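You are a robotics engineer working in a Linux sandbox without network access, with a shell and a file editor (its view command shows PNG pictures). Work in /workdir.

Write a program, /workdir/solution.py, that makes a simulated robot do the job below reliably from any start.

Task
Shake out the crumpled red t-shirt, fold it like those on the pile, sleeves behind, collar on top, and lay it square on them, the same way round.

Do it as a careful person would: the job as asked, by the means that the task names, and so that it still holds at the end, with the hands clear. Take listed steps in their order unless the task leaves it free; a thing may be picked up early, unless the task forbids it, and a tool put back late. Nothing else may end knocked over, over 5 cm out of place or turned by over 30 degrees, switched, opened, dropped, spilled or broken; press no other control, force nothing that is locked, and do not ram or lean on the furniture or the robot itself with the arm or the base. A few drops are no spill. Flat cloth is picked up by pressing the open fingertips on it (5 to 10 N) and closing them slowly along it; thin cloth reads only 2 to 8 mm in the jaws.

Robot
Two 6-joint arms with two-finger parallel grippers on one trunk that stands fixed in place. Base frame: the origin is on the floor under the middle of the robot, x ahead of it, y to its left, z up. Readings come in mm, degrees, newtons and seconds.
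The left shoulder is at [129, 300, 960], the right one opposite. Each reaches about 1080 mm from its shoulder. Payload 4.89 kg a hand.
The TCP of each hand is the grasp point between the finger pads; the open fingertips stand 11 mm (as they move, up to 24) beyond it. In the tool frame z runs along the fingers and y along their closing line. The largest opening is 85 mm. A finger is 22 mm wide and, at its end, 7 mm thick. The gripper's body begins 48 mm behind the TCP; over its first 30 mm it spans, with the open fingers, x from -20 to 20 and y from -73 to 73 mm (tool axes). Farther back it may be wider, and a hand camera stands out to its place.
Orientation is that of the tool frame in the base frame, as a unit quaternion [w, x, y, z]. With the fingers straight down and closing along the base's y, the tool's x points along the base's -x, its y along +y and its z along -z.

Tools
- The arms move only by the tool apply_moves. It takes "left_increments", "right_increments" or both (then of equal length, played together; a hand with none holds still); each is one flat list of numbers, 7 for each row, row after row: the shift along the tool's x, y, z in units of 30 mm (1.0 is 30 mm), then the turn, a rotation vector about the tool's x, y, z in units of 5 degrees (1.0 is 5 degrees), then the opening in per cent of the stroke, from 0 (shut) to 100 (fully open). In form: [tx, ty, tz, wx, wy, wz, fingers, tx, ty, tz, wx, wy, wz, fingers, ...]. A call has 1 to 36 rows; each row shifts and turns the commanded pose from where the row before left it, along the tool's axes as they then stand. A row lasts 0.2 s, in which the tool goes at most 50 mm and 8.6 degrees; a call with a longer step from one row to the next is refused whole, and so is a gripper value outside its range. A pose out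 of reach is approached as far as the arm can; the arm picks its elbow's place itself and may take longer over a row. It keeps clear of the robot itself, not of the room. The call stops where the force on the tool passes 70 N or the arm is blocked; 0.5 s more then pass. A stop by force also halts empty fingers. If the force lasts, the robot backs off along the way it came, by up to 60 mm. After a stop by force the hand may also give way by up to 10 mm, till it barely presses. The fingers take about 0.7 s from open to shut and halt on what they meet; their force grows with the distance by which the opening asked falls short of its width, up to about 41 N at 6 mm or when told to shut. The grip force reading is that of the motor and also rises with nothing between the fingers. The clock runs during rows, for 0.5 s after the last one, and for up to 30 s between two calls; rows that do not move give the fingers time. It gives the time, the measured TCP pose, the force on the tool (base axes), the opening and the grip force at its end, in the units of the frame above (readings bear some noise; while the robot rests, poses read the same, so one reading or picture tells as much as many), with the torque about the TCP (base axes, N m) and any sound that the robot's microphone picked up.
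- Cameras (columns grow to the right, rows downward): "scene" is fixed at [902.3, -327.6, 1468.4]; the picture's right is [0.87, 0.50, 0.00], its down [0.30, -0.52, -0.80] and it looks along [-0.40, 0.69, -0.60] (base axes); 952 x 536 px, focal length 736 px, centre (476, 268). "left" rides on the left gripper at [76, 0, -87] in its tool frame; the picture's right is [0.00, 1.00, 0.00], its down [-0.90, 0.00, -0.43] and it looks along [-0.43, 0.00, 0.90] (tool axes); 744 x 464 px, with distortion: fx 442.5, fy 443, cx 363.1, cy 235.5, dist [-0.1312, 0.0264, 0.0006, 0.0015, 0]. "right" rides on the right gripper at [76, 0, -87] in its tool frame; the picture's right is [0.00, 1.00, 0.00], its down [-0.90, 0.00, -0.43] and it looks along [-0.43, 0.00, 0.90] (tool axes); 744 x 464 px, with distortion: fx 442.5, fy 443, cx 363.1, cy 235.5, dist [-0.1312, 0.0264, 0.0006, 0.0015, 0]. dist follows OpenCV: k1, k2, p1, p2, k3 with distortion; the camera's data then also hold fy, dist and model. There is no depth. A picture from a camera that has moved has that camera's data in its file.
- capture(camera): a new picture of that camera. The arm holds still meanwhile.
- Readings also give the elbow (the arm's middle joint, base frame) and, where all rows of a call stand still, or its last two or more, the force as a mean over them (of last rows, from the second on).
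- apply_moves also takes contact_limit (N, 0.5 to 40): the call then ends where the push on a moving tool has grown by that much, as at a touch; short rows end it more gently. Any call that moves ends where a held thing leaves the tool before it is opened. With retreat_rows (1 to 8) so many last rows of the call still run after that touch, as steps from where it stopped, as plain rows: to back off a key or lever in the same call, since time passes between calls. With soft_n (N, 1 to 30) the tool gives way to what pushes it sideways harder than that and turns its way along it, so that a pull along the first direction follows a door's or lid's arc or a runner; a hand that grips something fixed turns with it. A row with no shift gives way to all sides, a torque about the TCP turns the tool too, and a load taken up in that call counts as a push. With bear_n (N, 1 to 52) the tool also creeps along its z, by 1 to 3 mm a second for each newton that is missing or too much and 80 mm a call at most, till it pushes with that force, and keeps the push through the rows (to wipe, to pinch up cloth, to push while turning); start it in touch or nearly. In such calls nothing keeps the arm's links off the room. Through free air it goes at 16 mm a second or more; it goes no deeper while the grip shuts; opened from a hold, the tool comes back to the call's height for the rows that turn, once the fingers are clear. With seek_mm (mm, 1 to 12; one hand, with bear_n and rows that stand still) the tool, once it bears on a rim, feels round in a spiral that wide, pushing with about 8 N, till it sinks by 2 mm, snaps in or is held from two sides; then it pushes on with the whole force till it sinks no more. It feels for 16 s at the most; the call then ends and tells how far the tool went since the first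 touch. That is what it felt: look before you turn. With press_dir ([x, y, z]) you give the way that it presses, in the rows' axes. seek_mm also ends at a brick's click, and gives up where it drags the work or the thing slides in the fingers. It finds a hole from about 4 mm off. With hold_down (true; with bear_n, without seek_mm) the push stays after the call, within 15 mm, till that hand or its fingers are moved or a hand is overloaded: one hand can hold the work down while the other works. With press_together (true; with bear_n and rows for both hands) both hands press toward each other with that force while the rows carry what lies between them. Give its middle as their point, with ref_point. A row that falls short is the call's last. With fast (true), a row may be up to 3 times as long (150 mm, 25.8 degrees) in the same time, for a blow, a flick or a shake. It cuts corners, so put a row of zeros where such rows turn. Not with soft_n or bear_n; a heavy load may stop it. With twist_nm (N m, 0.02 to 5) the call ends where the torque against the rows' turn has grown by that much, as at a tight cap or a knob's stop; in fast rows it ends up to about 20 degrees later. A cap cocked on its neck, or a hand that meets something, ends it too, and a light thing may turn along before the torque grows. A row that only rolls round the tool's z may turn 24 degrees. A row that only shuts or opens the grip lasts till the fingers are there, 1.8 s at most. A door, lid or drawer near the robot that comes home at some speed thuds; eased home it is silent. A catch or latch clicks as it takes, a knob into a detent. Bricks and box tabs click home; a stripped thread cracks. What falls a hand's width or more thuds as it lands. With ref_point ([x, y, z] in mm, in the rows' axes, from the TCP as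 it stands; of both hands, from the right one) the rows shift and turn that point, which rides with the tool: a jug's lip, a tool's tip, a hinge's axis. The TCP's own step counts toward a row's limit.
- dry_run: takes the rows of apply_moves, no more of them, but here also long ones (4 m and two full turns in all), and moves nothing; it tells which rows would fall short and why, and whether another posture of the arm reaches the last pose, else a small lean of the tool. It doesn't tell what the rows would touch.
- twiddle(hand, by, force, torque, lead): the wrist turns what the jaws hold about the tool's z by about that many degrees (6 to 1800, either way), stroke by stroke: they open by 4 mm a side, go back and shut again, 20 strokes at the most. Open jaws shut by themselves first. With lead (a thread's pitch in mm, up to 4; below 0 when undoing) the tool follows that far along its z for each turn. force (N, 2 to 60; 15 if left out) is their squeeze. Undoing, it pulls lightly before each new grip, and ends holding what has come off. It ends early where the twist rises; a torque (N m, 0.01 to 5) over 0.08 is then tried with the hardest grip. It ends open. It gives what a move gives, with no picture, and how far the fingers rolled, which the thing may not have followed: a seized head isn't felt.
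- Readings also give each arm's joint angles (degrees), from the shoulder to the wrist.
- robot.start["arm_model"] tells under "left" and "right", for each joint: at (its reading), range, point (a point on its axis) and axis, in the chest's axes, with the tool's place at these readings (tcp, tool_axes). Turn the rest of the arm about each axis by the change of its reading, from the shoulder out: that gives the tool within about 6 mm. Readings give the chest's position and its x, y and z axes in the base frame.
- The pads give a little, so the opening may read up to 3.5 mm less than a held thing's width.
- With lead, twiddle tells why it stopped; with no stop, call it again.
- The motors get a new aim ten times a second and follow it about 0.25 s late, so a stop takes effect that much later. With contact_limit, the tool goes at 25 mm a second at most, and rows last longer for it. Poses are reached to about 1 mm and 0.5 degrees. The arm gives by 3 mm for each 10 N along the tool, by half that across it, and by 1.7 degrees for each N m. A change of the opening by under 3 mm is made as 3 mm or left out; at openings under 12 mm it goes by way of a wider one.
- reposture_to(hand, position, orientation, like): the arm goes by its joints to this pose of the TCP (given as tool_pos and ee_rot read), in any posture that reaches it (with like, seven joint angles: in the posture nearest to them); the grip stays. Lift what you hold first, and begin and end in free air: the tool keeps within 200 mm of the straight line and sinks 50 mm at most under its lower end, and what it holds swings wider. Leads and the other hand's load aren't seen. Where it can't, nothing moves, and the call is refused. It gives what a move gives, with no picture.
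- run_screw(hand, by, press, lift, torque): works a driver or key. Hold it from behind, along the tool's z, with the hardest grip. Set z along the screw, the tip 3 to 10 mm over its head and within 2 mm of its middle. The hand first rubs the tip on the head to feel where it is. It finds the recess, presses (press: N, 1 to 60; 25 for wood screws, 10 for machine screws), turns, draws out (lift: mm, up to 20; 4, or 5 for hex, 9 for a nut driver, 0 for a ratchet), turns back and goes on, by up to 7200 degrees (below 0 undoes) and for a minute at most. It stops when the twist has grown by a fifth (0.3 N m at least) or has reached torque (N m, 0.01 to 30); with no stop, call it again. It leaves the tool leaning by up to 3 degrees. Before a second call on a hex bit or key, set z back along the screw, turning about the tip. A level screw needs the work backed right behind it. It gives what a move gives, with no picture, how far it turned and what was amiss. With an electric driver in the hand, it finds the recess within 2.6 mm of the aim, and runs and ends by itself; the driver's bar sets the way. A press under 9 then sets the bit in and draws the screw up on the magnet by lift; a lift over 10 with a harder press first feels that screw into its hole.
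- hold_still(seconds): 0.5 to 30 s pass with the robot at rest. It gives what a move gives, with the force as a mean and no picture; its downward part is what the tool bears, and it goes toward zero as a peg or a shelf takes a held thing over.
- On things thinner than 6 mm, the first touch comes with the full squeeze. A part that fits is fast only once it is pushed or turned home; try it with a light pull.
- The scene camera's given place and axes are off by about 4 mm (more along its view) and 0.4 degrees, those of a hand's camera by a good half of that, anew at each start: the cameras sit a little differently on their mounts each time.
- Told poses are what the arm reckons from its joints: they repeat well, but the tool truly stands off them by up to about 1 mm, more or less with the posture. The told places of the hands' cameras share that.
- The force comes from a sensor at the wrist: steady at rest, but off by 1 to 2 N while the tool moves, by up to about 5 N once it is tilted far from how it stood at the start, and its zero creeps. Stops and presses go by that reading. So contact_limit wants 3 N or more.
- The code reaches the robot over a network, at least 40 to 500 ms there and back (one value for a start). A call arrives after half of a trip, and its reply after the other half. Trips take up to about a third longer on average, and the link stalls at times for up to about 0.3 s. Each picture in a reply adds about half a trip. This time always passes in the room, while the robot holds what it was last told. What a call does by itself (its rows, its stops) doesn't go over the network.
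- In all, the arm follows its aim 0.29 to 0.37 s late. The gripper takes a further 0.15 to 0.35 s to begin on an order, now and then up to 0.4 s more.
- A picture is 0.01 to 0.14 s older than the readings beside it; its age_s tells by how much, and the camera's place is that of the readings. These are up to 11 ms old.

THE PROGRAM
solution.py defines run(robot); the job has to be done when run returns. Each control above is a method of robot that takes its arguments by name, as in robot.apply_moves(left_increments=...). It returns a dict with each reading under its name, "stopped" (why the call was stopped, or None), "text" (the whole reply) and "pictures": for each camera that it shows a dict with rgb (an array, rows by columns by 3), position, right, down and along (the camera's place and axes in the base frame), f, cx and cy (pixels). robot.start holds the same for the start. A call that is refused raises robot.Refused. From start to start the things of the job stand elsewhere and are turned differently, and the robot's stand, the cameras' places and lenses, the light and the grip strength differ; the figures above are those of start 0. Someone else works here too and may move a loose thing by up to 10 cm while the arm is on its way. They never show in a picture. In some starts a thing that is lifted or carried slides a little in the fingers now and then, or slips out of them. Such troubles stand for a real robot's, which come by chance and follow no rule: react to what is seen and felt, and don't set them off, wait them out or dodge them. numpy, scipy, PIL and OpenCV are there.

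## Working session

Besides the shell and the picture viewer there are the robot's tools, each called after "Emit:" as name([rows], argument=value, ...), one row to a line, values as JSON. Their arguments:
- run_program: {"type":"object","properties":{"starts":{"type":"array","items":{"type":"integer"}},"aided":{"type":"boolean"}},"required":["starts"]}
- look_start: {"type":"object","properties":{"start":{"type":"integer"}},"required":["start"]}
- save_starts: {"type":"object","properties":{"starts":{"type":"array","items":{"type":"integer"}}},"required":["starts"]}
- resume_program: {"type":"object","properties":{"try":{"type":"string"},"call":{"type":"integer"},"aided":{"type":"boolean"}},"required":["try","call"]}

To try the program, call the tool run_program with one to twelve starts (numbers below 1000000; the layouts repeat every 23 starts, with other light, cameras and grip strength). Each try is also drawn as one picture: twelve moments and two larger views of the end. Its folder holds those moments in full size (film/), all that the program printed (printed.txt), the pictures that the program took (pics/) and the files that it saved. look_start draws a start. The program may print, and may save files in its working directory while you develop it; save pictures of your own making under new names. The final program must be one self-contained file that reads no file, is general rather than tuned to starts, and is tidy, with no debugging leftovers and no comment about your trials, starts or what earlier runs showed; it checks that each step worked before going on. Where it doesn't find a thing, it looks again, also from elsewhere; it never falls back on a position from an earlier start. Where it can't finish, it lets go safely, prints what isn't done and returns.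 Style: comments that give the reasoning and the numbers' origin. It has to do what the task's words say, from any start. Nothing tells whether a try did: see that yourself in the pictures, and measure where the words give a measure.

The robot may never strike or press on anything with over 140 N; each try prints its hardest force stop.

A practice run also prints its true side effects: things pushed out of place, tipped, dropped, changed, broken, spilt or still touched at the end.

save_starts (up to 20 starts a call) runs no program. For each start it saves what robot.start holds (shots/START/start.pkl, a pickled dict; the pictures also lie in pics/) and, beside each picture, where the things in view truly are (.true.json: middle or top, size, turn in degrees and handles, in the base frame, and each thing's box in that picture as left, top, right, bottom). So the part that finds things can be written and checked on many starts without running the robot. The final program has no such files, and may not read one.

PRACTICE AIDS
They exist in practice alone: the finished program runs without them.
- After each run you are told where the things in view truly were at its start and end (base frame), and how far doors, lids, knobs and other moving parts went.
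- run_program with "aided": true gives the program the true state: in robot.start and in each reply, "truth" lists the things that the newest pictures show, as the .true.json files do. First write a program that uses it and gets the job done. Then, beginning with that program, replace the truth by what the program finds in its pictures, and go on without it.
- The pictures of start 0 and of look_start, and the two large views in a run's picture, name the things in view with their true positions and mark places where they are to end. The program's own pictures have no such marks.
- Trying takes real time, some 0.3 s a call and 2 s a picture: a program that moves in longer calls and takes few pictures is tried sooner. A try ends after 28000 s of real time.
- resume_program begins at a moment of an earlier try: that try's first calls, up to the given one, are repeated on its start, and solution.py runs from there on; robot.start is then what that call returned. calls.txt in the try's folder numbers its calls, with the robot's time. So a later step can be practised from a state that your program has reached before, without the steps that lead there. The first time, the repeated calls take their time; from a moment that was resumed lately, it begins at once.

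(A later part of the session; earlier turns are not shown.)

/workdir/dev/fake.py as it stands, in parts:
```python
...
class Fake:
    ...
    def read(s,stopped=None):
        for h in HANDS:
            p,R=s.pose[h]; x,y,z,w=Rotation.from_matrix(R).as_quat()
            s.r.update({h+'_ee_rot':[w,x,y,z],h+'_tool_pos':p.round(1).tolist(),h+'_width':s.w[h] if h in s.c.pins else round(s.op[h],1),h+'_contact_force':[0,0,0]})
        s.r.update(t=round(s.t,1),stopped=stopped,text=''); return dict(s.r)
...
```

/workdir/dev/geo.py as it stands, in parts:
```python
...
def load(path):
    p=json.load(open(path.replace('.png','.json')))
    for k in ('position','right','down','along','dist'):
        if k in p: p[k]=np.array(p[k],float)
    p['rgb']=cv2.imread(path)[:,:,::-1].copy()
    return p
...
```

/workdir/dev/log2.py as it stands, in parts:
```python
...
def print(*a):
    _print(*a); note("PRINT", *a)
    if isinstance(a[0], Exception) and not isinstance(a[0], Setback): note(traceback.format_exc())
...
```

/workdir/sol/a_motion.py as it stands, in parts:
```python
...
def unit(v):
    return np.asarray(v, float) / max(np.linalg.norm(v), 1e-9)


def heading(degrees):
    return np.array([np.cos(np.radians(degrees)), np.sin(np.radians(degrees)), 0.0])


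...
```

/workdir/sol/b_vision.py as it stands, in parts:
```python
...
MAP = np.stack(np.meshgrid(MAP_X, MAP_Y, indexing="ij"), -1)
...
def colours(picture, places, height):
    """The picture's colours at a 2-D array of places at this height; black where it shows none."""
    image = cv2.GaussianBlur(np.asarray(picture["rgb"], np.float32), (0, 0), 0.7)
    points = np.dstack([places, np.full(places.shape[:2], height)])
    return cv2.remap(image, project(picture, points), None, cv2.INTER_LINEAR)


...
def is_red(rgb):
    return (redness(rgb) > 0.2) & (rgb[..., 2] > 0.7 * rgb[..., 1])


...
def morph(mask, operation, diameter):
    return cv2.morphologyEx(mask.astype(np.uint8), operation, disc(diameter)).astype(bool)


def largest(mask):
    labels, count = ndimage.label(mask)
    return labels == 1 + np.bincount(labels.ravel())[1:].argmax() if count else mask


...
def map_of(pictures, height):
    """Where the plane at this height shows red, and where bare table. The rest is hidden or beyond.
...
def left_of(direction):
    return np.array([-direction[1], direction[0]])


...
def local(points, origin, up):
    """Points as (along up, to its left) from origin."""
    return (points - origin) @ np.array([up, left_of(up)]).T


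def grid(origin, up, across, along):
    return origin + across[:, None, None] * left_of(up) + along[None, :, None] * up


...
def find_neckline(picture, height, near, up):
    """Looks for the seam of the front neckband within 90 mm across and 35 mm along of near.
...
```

```bash
cd /workdir && cat dev/t_neck.py | head -40; python3 - <<'E'
import re,glob
rows=[]
for f in sorted(glob.glob('runs/016_*/log.txt')):
    last=0
    for l in open(f):
        m=re.match(r'\[(\d+) t=([\d.]+) r=(\d+) n=(\d+)\] (\S+)',l)
        if m:
            r=int(m[3]); rows.append((r-last,f[14:16],m[1],m[4],m[5])); last=r
for r in sorted(rows)[::-1][:22]: print(r)
E
grep -n -A8 "^\[42 " runs/016_start28/log.txt | cut -c1-200
```

```text
import sys,time; sys.path.insert(0,'dev'); import geo
exec(open('sol/a_motion.py').read()); exec(open('sol/b_vision.py').read()); exec(open('dev/neck.py').read())
for a in sys.argv[1:]: exec(a)
X,Y=np.array([1.,0]),np.array([0,-1.])
S=[('015_start0/050_left',1025,200,743,X),('015_start0/051_right',1025,200,743,X),('015_start1/042_left',1000,200,743,X),('015_start1/043_right',1000,200,743,X),('015_start3/048_left',1035,180,743,X),('015_start3/049_right',1035,180,743,X),
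('015_start0/076_left',765,-15,748,Y),('015_start0/077_right',765,-15,748,Y),('015_start1/061_left',765,0,748,Y),('015_start1/062_right',765,0,748,Y),('015_start3/068_left',765,-40,748,Y),('015_start3/069_right',765,-40,748,Y),
('015_start0/096_right',990,-233,795,X),('015_start1/081_right',980,-233,795,X),('015_start3/093_right',990,-233,795,X),('015_start3/003_right',1005,-233,779,X),('015_start0/003_right',1005,-233,779,X),('015_start1/003_right',1005,-233,779,X)]
for f,x,y,z,up in S:
    r,n=f.split('/'); p=geo.load(f'runs/{r}/pics/{n}.png'); t=time.time()
    b=find_neckline(p,z,np.array([x,y],float),up)
    neg=[find_neckline(p,z,np.array([x,y],float)-k*up,up)[0] for k in (130,200)]
    print(f,round(b[0],2),b[1].round(),*np.round(b[2:],2),'neg',np.round(neg,2),round(time.time()-t,1))

for f in '011_start0/035_right 011_start7/035_right 011_start3/036_right 011_start8/034_right 011_start20/034_right 012_start0/045_right 012_start1/043_right 012_start3/043_right'.split():
    r,n=f.split('/'); p=geo.load(f'runs/{r}/pics/{n}.png')
    m=largest(morph(map_of([p],743)[0]&(MAP[...,0]>560),cv2.MORPH_OPEN,60)); c=MAP[m]; x=c[:,0].min(); y=c[c[:,0]<x+25,1].mean()
    b=find_neckline(p,743,np.array([x+10,y]),-X); print('BACK',f,x,round(y),round(b[0],2),b[1].round(),*np.round(b[2:],2))
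(689, '28', '43', '5', 'put_down/let_go')
(469, '33', '12', '2', 'lay_out')
(455, '28', '45', '36', 'put_down')
(442, '43', '51', '4', 'fold_onto_pile/pinch')
(407, '30', '12', '2', 'lay_out')
(396, '33', '51', '4', 'fold_onto_pile/pinch')
(384, '25', '51', '4', 'fold_onto_pile/pinch')
(379, '25', '43', '20', 'fold_in_half/carry')
(377, '30', '16', '5', 'lay_out/let_go')
(376, '37', '15', '22', 'lay_out/carry')
(357, '43', '15', '22', 'lay_out/carry')
(355, '25', '53', '16', 'fold_onto_pile/carry')
(353, '28', '23', '4', 'take_second_corner/pinch_corner/pinch')
(342, '33', '43', '20', 'fold_in_half/carry')
(325, '30', '45', '20', 'fold_in_half/carry')
(321, '33', '15', '22', 'lay_out/carry')
(318, '43', '53', '18', 'fold_onto_pile/carry')
(314, '25', '15', '22', 'lay_out/carry')
(311, '28', '15', '22', 'lay_out/carry')
(308, '37', '43', '20', 'fold_in_half/carry')
(299, '28', '12', '2', 'lay_out')
(293, '37', '51', '4', 'fold_onto_pile/pinch')
63:[42 t=119.4 r=4406 n=11] fold_in_half/carry L [961,-69,1200] 3.2 [1,2,0] R [552,-85,1215] 3.6 [30,0,-20] 
64-PRINT the controller broke the call off; the robot may have moved
65-Traceback (most recent call last):
66-  File "solution.py", line 943, in work
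67-    step, misses = step(), 0
68-                   ~~~~^^
69-  File "solution.py", line 815, in fold_in_half
70-    self.carry([((x, y, TABLE + hang + 15), 30, 0, DOWN), ((x, end - 150, TABLE + 165), 45, 0, DOWN),
71-    ~~~~~~~~~~^^^^^^^^^^^^^^^^^^^^^^^^^^^^^^^^^^^^^^^^^^^^^^^^^^^^^^^^^^^^^^^^^^^^^^^^^^^^^^^^^^^^^^^
```

```bash
cd /workdir && sed -n 1,200p dev/fake.py
```

```text
"""Offline stand-in: kinematic arms, one-layer projective-dynamics cloth without self-collision, crude renderer."""
import numpy as np, cv2, json, pickle, sys, os, time
import scipy.sparse as sp
from scipy.spatial import Delaunay
from scipy.spatial.transform import Rotation
ROOT=os.path.dirname(os.path.dirname(os.path.abspath(__file__)))
sys.path.insert(0,ROOT+'/dev'); import geo
M={}; exec(open(ROOT+'/sol/a_motion.py').read(),M)
HANDS=('left','right')
HALF=np.array(json.load(open(ROOT+'/dev/half.json')),float)   # (across, up) from hem middle round to the back of the neck
def mesh(h=24):
    poly=np.vstack([HALF,(HALF*[-1,1])[-2:0:-1]])
    B=[]
    for a,b in zip(poly,np.roll(poly,-1,0)):
        n=max(1,round(np.linalg.norm(b-a)/h)); B+=[a+(b-a)*k/n for k in range(n)]
    P=poly.astype(np.float32)
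    I=[(x+(h/2 if j%2 else 0),y) for j,y in enumerate(np.arange(0,760,h*.866)) for x in np.arange(-20*h,20*h,h)]
    I=[p for p in I if cv2.pointPolygonTest(P,(float(p[0]),float(p[1])),True)>h*.55]
    U=np.array(B+I); T=Delaunay(U).simplices
    T=np.array([t for t in T if cv2.pointPolygonTest(P,tuple(map(float,U[t].mean(0))),True)>1])
    return U,T
class Cloth:
    h=0.00666
    def __init__(s):
        s.U,s.T=mesh(); n=s.n=len(s.U)
        ed={}
        for t in s.T:
            for k in range(3): ed.setdefault(tuple(sorted((t[k],t[(k+1)%3]))),[]).append(t[(k+2)%3])
        E=np.array(list(ed)); m=len(E)
        s.C=sp.csr_matrix((np.tile([1.,-1.],m),E.ravel(),np.arange(0,2*m+1,2)),(m,n)); s.Ct=s.C.T.tocsr()
        s.L=np.linalg.norm(s.C@s.U,axis=1); s.k=45.
        rows=[]
        K=np.zeros((n,n))
        for (a,b),o in ed.items():
            if len(o)==2:
                ix=[a,b,*o]; w=np.linalg.svd(np.c_[s.U[ix]-s.U[a],np.ones(4)].T)[2][-1]
                K[np.ix_(ix,ix)]+=np.outer(w,w)*0.12
        s.K=K+s.k*(s.Ct@s.C).toarray(); s.Ks=sp.csr_matrix(s.K)
        s.X=np.c_[s.U,np.zeros(n)]; s.V=np.zeros((n,3)); s.pins={}; s.factor(); s.xi=np.zeros((n,3))
    def factor(s):
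        s.pw=np.zeros(s.n)
        for ix,_ in s.pins.values(): s.pw[ix]=2000
        s.Ai=np.linalg.inv(np.eye(s.n)+s.K+np.diag(s.pw)).astype(np.float32)
    def step(s,targets,ground):
        h=s.h; X=s.X
        v=(s.V+[0,0,-9810*h])*(1-h*1.5)*h
        Pn=np.zeros_like(X)
        for k,(ix,_) in s.pins.items(): Pn[ix]=targets[k]-X[ix]
        gap=X[:,2]-ground(X); c=(gap<12)&(gap>-45)&(s.pw==0); gp=np.maximum(gap[c],-2)
        b0=v-s.Ks@X+s.pw[:,None]*Pn; d=v.copy(); d[c,2]=np.maximum(d[c,2],-gp)
        xi=s.xi; xi[~c]=0
        for it in range(10):
            e=s.C@(X+d); l=np.sqrt((e*e).sum(1)+1e-9); e*=(s.k*np.where(l>s.L,s.L,l+.04*(s.L-l))/l)[:,None]
            b=b0+s.Ct@e
            d=(s.Ai@(b+xi).astype(np.float32)).astype(float)
            if c.any():
                q=xi[c]; dc=d[c]
                q[:,2]=np.maximum(0,q[:,2]-1.6*(dc[:,2]+gp))
                q[:,:2]-=2.0*dc[:,:2]; t=np.sqrt((q[:,:2]**2).sum(1))+1e-9
                q[:,:2]*=np.minimum(1,2.5*q[:,2]/t)[:,None]; xi[c]=q
        s.X=X+d; s.V=d/h
class Fake:
    class Refused(Exception): pass
    def __init__(s,i,out,aided=True,slip=0,seed=0,mirror=False,shove=False):
        s.out=out; os.makedirs(out,exist_ok=True); s.rng=np.random.default_rng(seed*1000+i); s.slip=slip; s.aided=aided; s.shove=shove
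        for f in os.listdir(out): os.remove(out+'/'+f)
        s.start=pickle.load(open(f'{ROOT}/shots/{i}/start.pkl','rb'))
        th={}
        for c in ('left','right','scene'):
            for t in json.load(open(f'{ROOT}/shots/{i}/pics/000_{c}.true.json'))['things']: th[t['name'],t['centre'][2]>760]=t
        s.pile=np.array(th.get(('folded red t-shirt',True),{'centre':[851,-333 if i in(14,15,17,20) else -233,769]})['centre'],float); sh=[t for k,t in th.items() if k[0]=='red t-shirt'][0]
        s.ty=(s.pile[1]-167,s.pile[1]+1033); s.r={k:v for k,v in s.start.items() if k not in('pictures','arm_model')}; s.t=0; s.n=0
        s.pose={}; s.op={}
        for h in HANDS:
            w,x,y,z=s.r[h+'_ee_rot']; s.pose[h]=(np.array(s.r[h+'_tool_pos'],float),Rotation.from_quat([x,y,z,w]).as_matrix()); s.op[h]=85.
        s.cam={k:dict(v) for k,v in s.start['pictures'].items()}; s.rel={}; s.rays={}
        for k,p in s.cam.items():
            for a in('position','right','down','along'): p[a]=np.array(p[a],float)
            A=np.array([p['right'],p['down'],p['along']]).T
            H,W=p['rgb'].shape[:2]; uv=np.stack(np.meshgrid(np.arange(W),np.arange(H)),-1).astype(float)
            if 'dist' in p: p['dist']=np.array(p['dist'],float)
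            s.rays[k]=(geo.rays(p,uv)@A).astype(np.float32)
            if k in HANDS: q,R=s.pose[k]; s.rel[k]=(R.T@(p['position']-q),R.T@A)
        c=s.c=Cloth(); s.w={h:0 for h in HANDS}
        # heap: the flat shirt wound round its middle, with the hem corner left flat
        A=np.array(sh['own_corners'][0][:2]); cen=np.array(sh['centre'][:2]); bis=np.arctan2(*(cen-A)[::-1])+np.radians(51)
        sg=-1 if mirror else 1
        u=(c.U-[sg*HALF[1,0],0])*[-sg,1]; a=(u[:,0]+u[:,1])/2**.5; b=(u[:,0]-u[:,1])/2**.5*sg
        tri=lambda x,lo,hi:hi-np.abs((x-lo)%(2*(hi-lo))-(hi-lo))
        r=np.hypot(a,b); q=np.c_[np.where(a<190,a,tri(a,60,190)),tri(b,-190,70)]
        q[:,1]=np.where(a>70,q[:,1],b); dd=q-[125,-60]; rr=np.linalg.norm(dd,axis=1); q=np.where(((rr>105)&(r>75))[:,None],[125,-60]+dd*(105/np.maximum(rr,1))[:,None],q)
        Rz=np.array([[np.cos(bis),-np.sin(bis)],[np.sin(bis),np.cos(bis)]])
        c.X=np.c_[A+(q-[10,0])@Rz.T,742+np.clip(r-80,0,None)*.08]; s.sleep=True; s.warn=set()
        s.corner=[np.linalg.norm(c.U-p,axis=1).argmin() for p in ([sg*HALF[1,0],0],[-sg*HALF[1,0],0],[-sg*400,600],[sg*400,600],HALF[-1])]
        if aided: s.start['truth']=s.truth()
    def ideal(s,stage,mid):
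        c=s.c; u,v=c.U.T; c.V[:]=0; z=np.full(c.n,742.)
        tip=s.pose['left'][0]+24*s.pose['left'][1][:,2]
        if stage==1:
            d=np.array([-.572,.821]); n=np.array([.821,.572]); q=c.U-[215,15]
            c.X=np.c_[tip[0]-np.where(q@n<0,-q@n*.75,q@n*.3),tip[1]-q@d*.9,z]
        if stage==2:
            x=660+672-v; c.X=np.c_[np.minimum(x,1020),mid+u*.97,z]
        if stage==3: c.X=np.c_[np.minimum(890+u,1060),mid+325-v,z]
        if stage==4: c.X=np.c_[773+np.where(abs(u)>143,np.sign(u)*286-u,u),mid+325-v,z+3*(abs(u)<143)]
        if stage==5:
            n,d=mid; l=np.array([-d[1],d[0]]); back=672-v; back=np.where(back>355,710-back,back)
            c.X=np.c_[n-np.outer(back,d)+np.outer(u,l),z+3*(672-v<355)]
        if stage==6: c.X=np.c_[np.maximum(375+v,588),mid+u,z-np.maximum(213-v,0)]
        s.frozen=True
    def truth(s):
        P=s.c.X[s.corner].round().tolist()
        return [dict(name='red t-shirt',centre=s.c.X.mean(0).round().tolist(),own_corners=P[:4],neck=P[4],lies_open=0),dict(name='folded red t-shirt',centre=s.pile.tolist(),yaw=-90,size=[286,372,20])]
    def ground(s,X):
        g=np.where((X[:,0]>590)&(X[:,1]>s.ty[0]),742.,0)
        return np.where((abs(X[:,0]-s.pile[0]+8)<178)&(abs(X[:,1]-s.pile[1])<143),781.,g)
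    def sim(s,new,dt):
        c=s.c; n=max(1,round(dt/c.h)); old=dict(s.pose); s.t+=dt
        for k in range(n):
            if s.sleep and not c.pins or getattr(s,'frozen',0): break
            f=(k+1)/n; tg={}
            for h,(ix,loc) in c.pins.items():
                (p,R),(p2,R2)=old[h],new.get(h,old[h]); tg[h]=(p+loc@R.T)*(1-f)+(p2+loc@R2.T)*f
            c.step(tg,s.ground)
        s.sleep=not c.pins and (s.sleep or np.percentile(abs(c.V),98)<15)
        s.pose.update(new)
    def jaws(s,h,op):
        c=s.c; p,R=s.pose[h]; was=s.op[h]; s.op[h]=op
        if op<s.__dict__.setdefault('top',{}).get(h,85)-1e-6 and op>0.5: return
        if op>0.5:
            s.top[h]=op
            if h in c.pins and op>8: del c.pins[h]; c.factor(); s.sleep=False
        elif was>0.5:
            o=s.top.get(h,85); s.top[h]=0; l=(c.X-p)@R
            onsurf=p[2]+24*R[2,2]<s.ground((p+24*R[:,2])[None])[0]+12
            m=(abs(l[:,0])<(18 if onsurf else 16))&(abs(l[:,1])<max(o/2,16))&(l[:,2]>-45)&(l[:,2]<(45 if onsurf else 30))
            ix=np.flatnonzero(m)
            if not onsurf and len(ix): ix=ix[np.linalg.norm(c.U[ix]-c.U[ix[c.U[ix,0].argmin()]],axis=1)<70]
            if len(ix):
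                loc=l[ix].copy(); loc[:,2]=np.minimum(loc[:,2],24)-(np.maximum(o/2-abs(loc[:,1]),0) if onsurf else 0); loc[:,1]=0
                c.pins[h]=(ix,loc); c.factor(); s.frozen=False
                from scipy.cluster.hierarchy import fclusterdata
                s.w[h]=(4 if onsurf else 2.5)*(fclusterdata(c.U[ix],60,'distance').max() if len(ix)>1 else 1)
    def check(s,h):
        p,R=s.pose[h]; j,sl,b=M['arm_state'](h,p+24*R[:,2],R[None]); j=np.degrees(j[0]); b=b[0]; r=M['BALL_RADII']
        o=HANDS[h=='left']; p2,R2=s.pose[o]; b2=M['arm_state'](o,p2+24*R2[:,2],R2[None])[2][0]
        gap=(np.linalg.norm(b[:,None]-b2,axis=-1)-r[:,None]-r).min()
        for k,v in dict(reach=sl[0]<-1,roll=abs(j[5])>175,sing=abs(j[4])>72,wall=(b[:,1]+r).max()>s.ty[1],arms=gap<10,low=(b[:-2,2]-r[:-2]-s.ground(b[:-2])).min()<-2,tip=p[2]+24*R[2,2]<s.ground((p+24*R[:,2])[None])[0]-7).items():
            if v and (s.n,h,k) not in s.warn: s.warn.add((s.n,h,k)); sys.stderr.write(f'  WARN call {s.n} {h} {k} {(p+24*R[:,2]).round()} j={j.round()} slack={sl[0]:.0f} gap={gap:.0f}\n')
    def read(s,stopped=None):
        for h in HANDS:
            p,R=s.pose[h]; x,y,z,w=Rotation.from_matrix(R).as_quat()
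            s.r.update({h+'_ee_rot':[w,x,y,z],h+'_tool_pos':p.round(1).tolist(),h+'_width':s.w[h] if h in s.c.pins else round(s.op[h],1),h+'_contact_force':[0,0,0]})
        s.r.update(t=round(s.t,1),stopped=stopped,text=''); return dict(s.r)
    def apply_moves(s,fast=False,contact_limit=None,bear_n=None,press_dir=None,**k):
        s.n+=1; rows={h:np.reshape(k[h+'_increments'],(-1,7)) for h in HANDS if h+'_increments' in k}
        n=len(next(iter(rows.values()))); assert all(len(r)==n for r in rows.values()) and 1<=n<=36
        for r in rows.values():
            if (np.linalg.norm(r[:,:3],axis=1)*30>(150 if fast else 50)).any() or (np.linalg.norm(r[:,3:6],axis=1)*5>(25.8 if fast else 8.6)).any() or (r[:,6]<0).any() or (r[:,6]>100).any(): raise s.Refused('row too long')
        stop=None
        for j in range(n):
            new={}
            for h,r in rows.items():
                p,R=s.pose[h]; new[h]=(p+R@r[j,:3]*30,R@Rotation.from_rotvec(r[j,3:6]*5,degrees=True).as_matrix())
            s.sim(new,0.2)
            for h,r in rows.items(): s.jaws(h,r[j,6]*.85); s.check(h)
            for h in list(s.c.pins):
                if s.slip and s.pose[h][0][2]>850 and s.rng.random()<s.slip: del s.c.pins[h]; s.c.factor(); s.sleep=False; stop='slipped'; sys.stderr.write(f'  SLIP {h} call {s.n}\n')
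            if contact_limit:
                for h in rows:
                    p,R=s.pose[h]; tp=p+24*R[:,2]
                    if tp[2]-11*abs(R[2,0])<s.ground(tp[None])[0]+1.5: stop='touch'
                if len(s.c.pins)==2 and len(rows)==2:
                    (a,la),(b,lb)=s.c.pins['left'],s.c.pins['right']
                    if (np.linalg.norm(s.c.X[a][:,None]-s.c.X[b],axis=-1)-np.linalg.norm(s.c.U[a][:,None]-s.c.U[b],axis=-1)).max()>4: stop='touch'
            if stop: break
        s.sim({},0.8); s.snap()
        return s.read(stop)
    def hold_still(s,seconds): s.n+=1; s.sim({},seconds+.3); return s.read()
    def snap(s):
        al=np.array([-.55,.25,-.5]); al/=np.linalg.norm(al); ri=np.cross(al,[0,0,1.]); ri/=np.linalg.norm(ri)
        p=dict(position=np.array([780,100,1050])-al*1900,along=al,right=ri,down=np.cross(al,ri),f=560,cx=230,cy=190)
        im=np.full((380,460,3),200,np.uint8)
        cv2.fillConvexPoly(im,geo.project(p,[[590,s.ty[0],740],[1290,s.ty[0],740],[1290,s.ty[1],740],[590,s.ty[1],740]]).astype(np.int32),(110,150,190))
        s.draw(im,p,True); cv2.putText(im,f'{s.n} t={s.t:.0f}',(3,14),0,.5,(0,0,0),1); geo.save(f'{s.out}/v{s.n:03d}.png',im)
    def draw(s,im,p,arms,skip=None):
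        def poly(P,col):
            uv=geo.project(p,P)
            if (uv>-5000).all() and (abs(uv)<5000).all(): cv2.fillPoly(im,[(uv*16).astype(np.int32)],col,cv2.LINE_AA,4)
        top=[(-178,143)]+[(y-HALF[:,1].max()+174,x) for x,y in HALF if x<=143 and y>300]
        top=top[:1]+[(np.interp(143,HALF[::-1][:5,0],HALF[::-1][:5,1])-HALF[:,1].max()+174,143)]+top[1:]; top+=[(a,-b) for a,b in top[::-1]]
        for z in (742,760,779): poly([[s.pile[0]-5+a,s.pile[1]+b,z] for a,b in top],(190,55,65) if z==779 else (150,40,50))
        X=s.c.X; T=s.c.T; nr=np.cross(X[T[:,1]]-X[T[:,0]],X[T[:,2]]-X[T[:,0]]); nr/=np.linalg.norm(nr,axis=1)[:,None]+1e-9
        cen=X[T].mean(1); items=[]; uv=geo.project(p,X); uc=s.c.U[T].mean(1)
        dist=np.linalg.norm(cen-p['position'],axis=1)-np.where(cen[:,2]<800,uc[:,1]*.03,0); sh=.7+.3*abs(nr[:,2])
        front=((p['position']-cen)*nr).sum(1)>0; neck=np.hypot(uc[:,0],uc[:,1]-HALF[:,1].max())<85
        for k in range(len(T)):
            if (abs(uv[T[k]])<4000).all(): items.append((dist[k],0,(uv[T[k]]*16).astype(np.int32),tuple(float(v)*sh[k]*(.7 if front[k] and neck[k] else 1) for v in (195,55,68))))
        for h in HANDS:
            q,R=s.pose[h]; b=M['arm_state'](h,q+24*R[:,2],R[None])[2][0]; r=M['BALL_RADII']
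```

```bash
cd /workdir && cat > dev/neck2.py <<'E'
def find_neckline2(picture, height, near, up, power=0.5):
    rgb = colours(picture, grid(near, up, np.arange(-190.0, 191.0), np.arange(-150.0, 81.0)), height)
    inside = ndimage.binary_erosion(is_red(ndimage.gaussian_filter(rgb, (2, 2, 0))), iterations=5)
    if inside.sum() < 5000:
        return 0.0, near
    light = np.log(rgb.sum(-1) + 10)
    light -= ndimage.gaussian_filter(light, 6)
    bends = np.array([inside * ndimage.gaussian_filter(light, 1.6, order=o) for o in ((2, 0), (1, 1), (0, 2))])
    bends /= max(1.48 * np.median(abs(bends[2][inside])), 3e-4)
    sweep = np.radians(np.arange(-72, 73, 2.0))
    best = 0.0, near
    for turn in np.arange(-12, 13, 4):
        for wide, deep in SHAPES:
            arc = local(np.c_[wide * np.sin(sweep), -deep * np.cos(sweep) ** 1.3], 0, heading(turn)[:2])
            total, shown = 0, 0
            for (u, v), tangent in zip(np.round(arc).astype(int), np.gradient(arc, axis=0)):
                a, b = left_of(unit(tangent))
                window = np.s_[..., 100 + u:281 + u, 115 + v:206 + v]
                total = total + np.clip(np.tensordot([a * a, 2 * a * b, b * b], bends[window], 1), -3, 3)
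                shown = shown + inside[window]
            scores = total / (np.maximum(shown, len(arc) / 2) ** power * len(arc) ** (1 - power))
            i, j = np.unravel_index(scores.argmax(), scores.shape)
            if scores[i, j] > best[0]:
                best = scores[i, j], near + (i - 90) * left_of(up) + (j - 35) * up, turn, wide, deep, shown[i,j]
    return best
SHAPES=((86, 85), (80, 85), (86, 77), (80, 92))
E
cat > dev/t_neck2.py <<'E'
import sys,time; sys.path.insert(0,'dev'); import geo
exec(open('sol/a_motion.py').read()); exec(open('sol/b_vision.py').read()); exec(open('dev/neck2.py').read())
for a in sys.argv[1:]: exec(a)
X,Y=np.array([1.,0]),np.array([0,-1.])
S=[('016_start30/044_left',1025,275,743,X),('016_start30/045_right',1025,275,743,X),('016_start30/048_left',1025,275,743,X),('016_start25/046_left',1038,165,743,X),('016_start28/047_left',1108,100,743,X),('016_start43/043_left',1052,130,743,X),
('015_start0/050_left',1025,200,743,X),('015_start1/042_left',1000,200,743,X),('015_start3/048_left',1035,180,743,X),
('016_start25/082_right',1015,-233,797,X),('016_start30/082_right',1015,-133,797,X),('016_start37/084_right',1015,-333,797,X),('016_start43/078_right',1015,-333,797,X)]
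for f,x,y,z,up in S:
    r,n=f.split('/'); p=geo.load(f'runs/{r}/pics/{n}.png'); t=time.time()
    a=find_neckline(p,z,np.array([x,y],float),up)
    b=find_neckline2(p,z,np.array([x,y],float),up)
    neg=[find_neckline2(p,z,np.array([x,y],float)-k*up,up)[0] for k in (170,)]
    print(f,round(a[0],2),a[1].round(),'|',round(b[0],2),b[1].round(),*np.round(b[2:],2),'neg',np.round(neg,2))
for f in '011_start0/035_right 011_start7/035_right 011_start3/036_right 011_start8/034_right 011_start20/034_right 012_start0/045_right 012_start1/043_right 012_start3/043_right'.split():
    r,n=f.split('/'); p=geo.load(f'runs/{r}/pics/{n}.png')
    m=largest(morph(map_of([p],743)[0]&(MAP[...,0]>560),cv2.MORPH_OPEN,60)); c=MAP[m]; x=c[:,0].min(); y=c[c[:,0]<x+25,1].mean()
    a=find_neckline(p,743,np.array([x+10,y]),-X); b=find_neckline2(p,743,np.array([x+10,y]),-X); print('BACK',f,x,round(y),round(a[0],2),'|',round(b[0],2),b[1].round(),*np.round(b[2:],2))
E
python3 dev/t_neck2.py; R=runs/016_start; python3 dev/o.py out/a.png 0.5 3 ${R}30/pics/044_left.png:900:1100:120:420:743 ${R}30/pics/048_left.png:900:1100:120:420:743 ${R}25/pics/046_left.png:900:1100:20:320:743 ${R}28/pics/047_left.png:950:1150:-50:250:743 ${R}43/pics/043_left.png:900:1100:-20:280:743 runs/015_start1/pics/042_left.png:860:1060:50:350:743
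```

```text
016_start30/044_left 1.23 [1007.  295.] | 1.56 [1079.  260.] -12 80 92 63 neg [0.99]
016_start30/045_right 1.17 [1059.  271.] | 1.78 [1072.  282.] 8 86 85 36 neg [0.95]
016_start30/048_left 1.15 [1057.  250.] | 1.91 [1079.  265.] -8 80 92 63 neg [0.8]
016_start25/046_left 1.99 [1071.  163.] | 2.11 [1071.  163.] -8 80 92 65 neg [0.94]
016_start28/047_left 2.24 [1105.  104.] | 2.24 [1105.  104.] -4 80 92 73 neg [1.32]
016_start43/043_left 2.37 [1053.  125.] | 2.37 [1053.  125.] -4 86 85 73 neg [1.05]
015_start0/050_left 2.18 [1026.  181.] | 2.18 [1026.  181.] 4 86 85 73 neg [0.96]
015_start1/042_left 2.37 [1000.  213.] | 2.44 [1000.  213.] -12 80 85 69 neg [1.21]
015_start3/048_left 2.38 [1032.  171.] | 2.38 [1032.  171.] 8 80 85 73 neg [1.16]
016_start25/082_right 1.86 [1027. -242.] | 1.86 [1027. -242.] 4 80 85 73 neg [0.84]
016_start30/082_right 2.05 [1028. -118.] | 2.05 [1028. -118.] 12 86 77 73 neg [0.93]
016_start37/084_right 2.09 [1025. -315.] | 2.09 [1025. -315.] 12 86 85 73 neg [1.04]
016_start43/078_right 2.45 [1027. -328.] | 2.45 [1027. -328.] 4 86 85 73 neg [0.86]
BACK 011_start0/035_right 626.0 204 0.76 | 0.76 [658. 236.] -12 80 85 73
BACK 011_start7/035_right 656.0 202 0.82 | 0.85 [660. 203.] -12 80 92 67
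BACK 011_start3/036_right 678.0 176 0.87 | 0.87 [706. 189.] -12 80 85 73
BACK 011_start8/034_right 614.0 74 0.71 | 0.75 [652. -11.] -12 80 85 66
BACK 011_start20/034_right 620.0 73 0.83 | 0.83 [633.  73.] -12 80 85 73
BACK 012_start0/045_right 626.0 176 0.78 | 0.78 [658. 244.] -8 80 85 73
BACK 012_start1/043_right 618.0 179 0.76 | 0.78 [610. 153.] 12 80 92 69
BACK 012_start3/043_right 574.0 176 0.78 | 0.78 [618. 127.] -8 86 77 73
```

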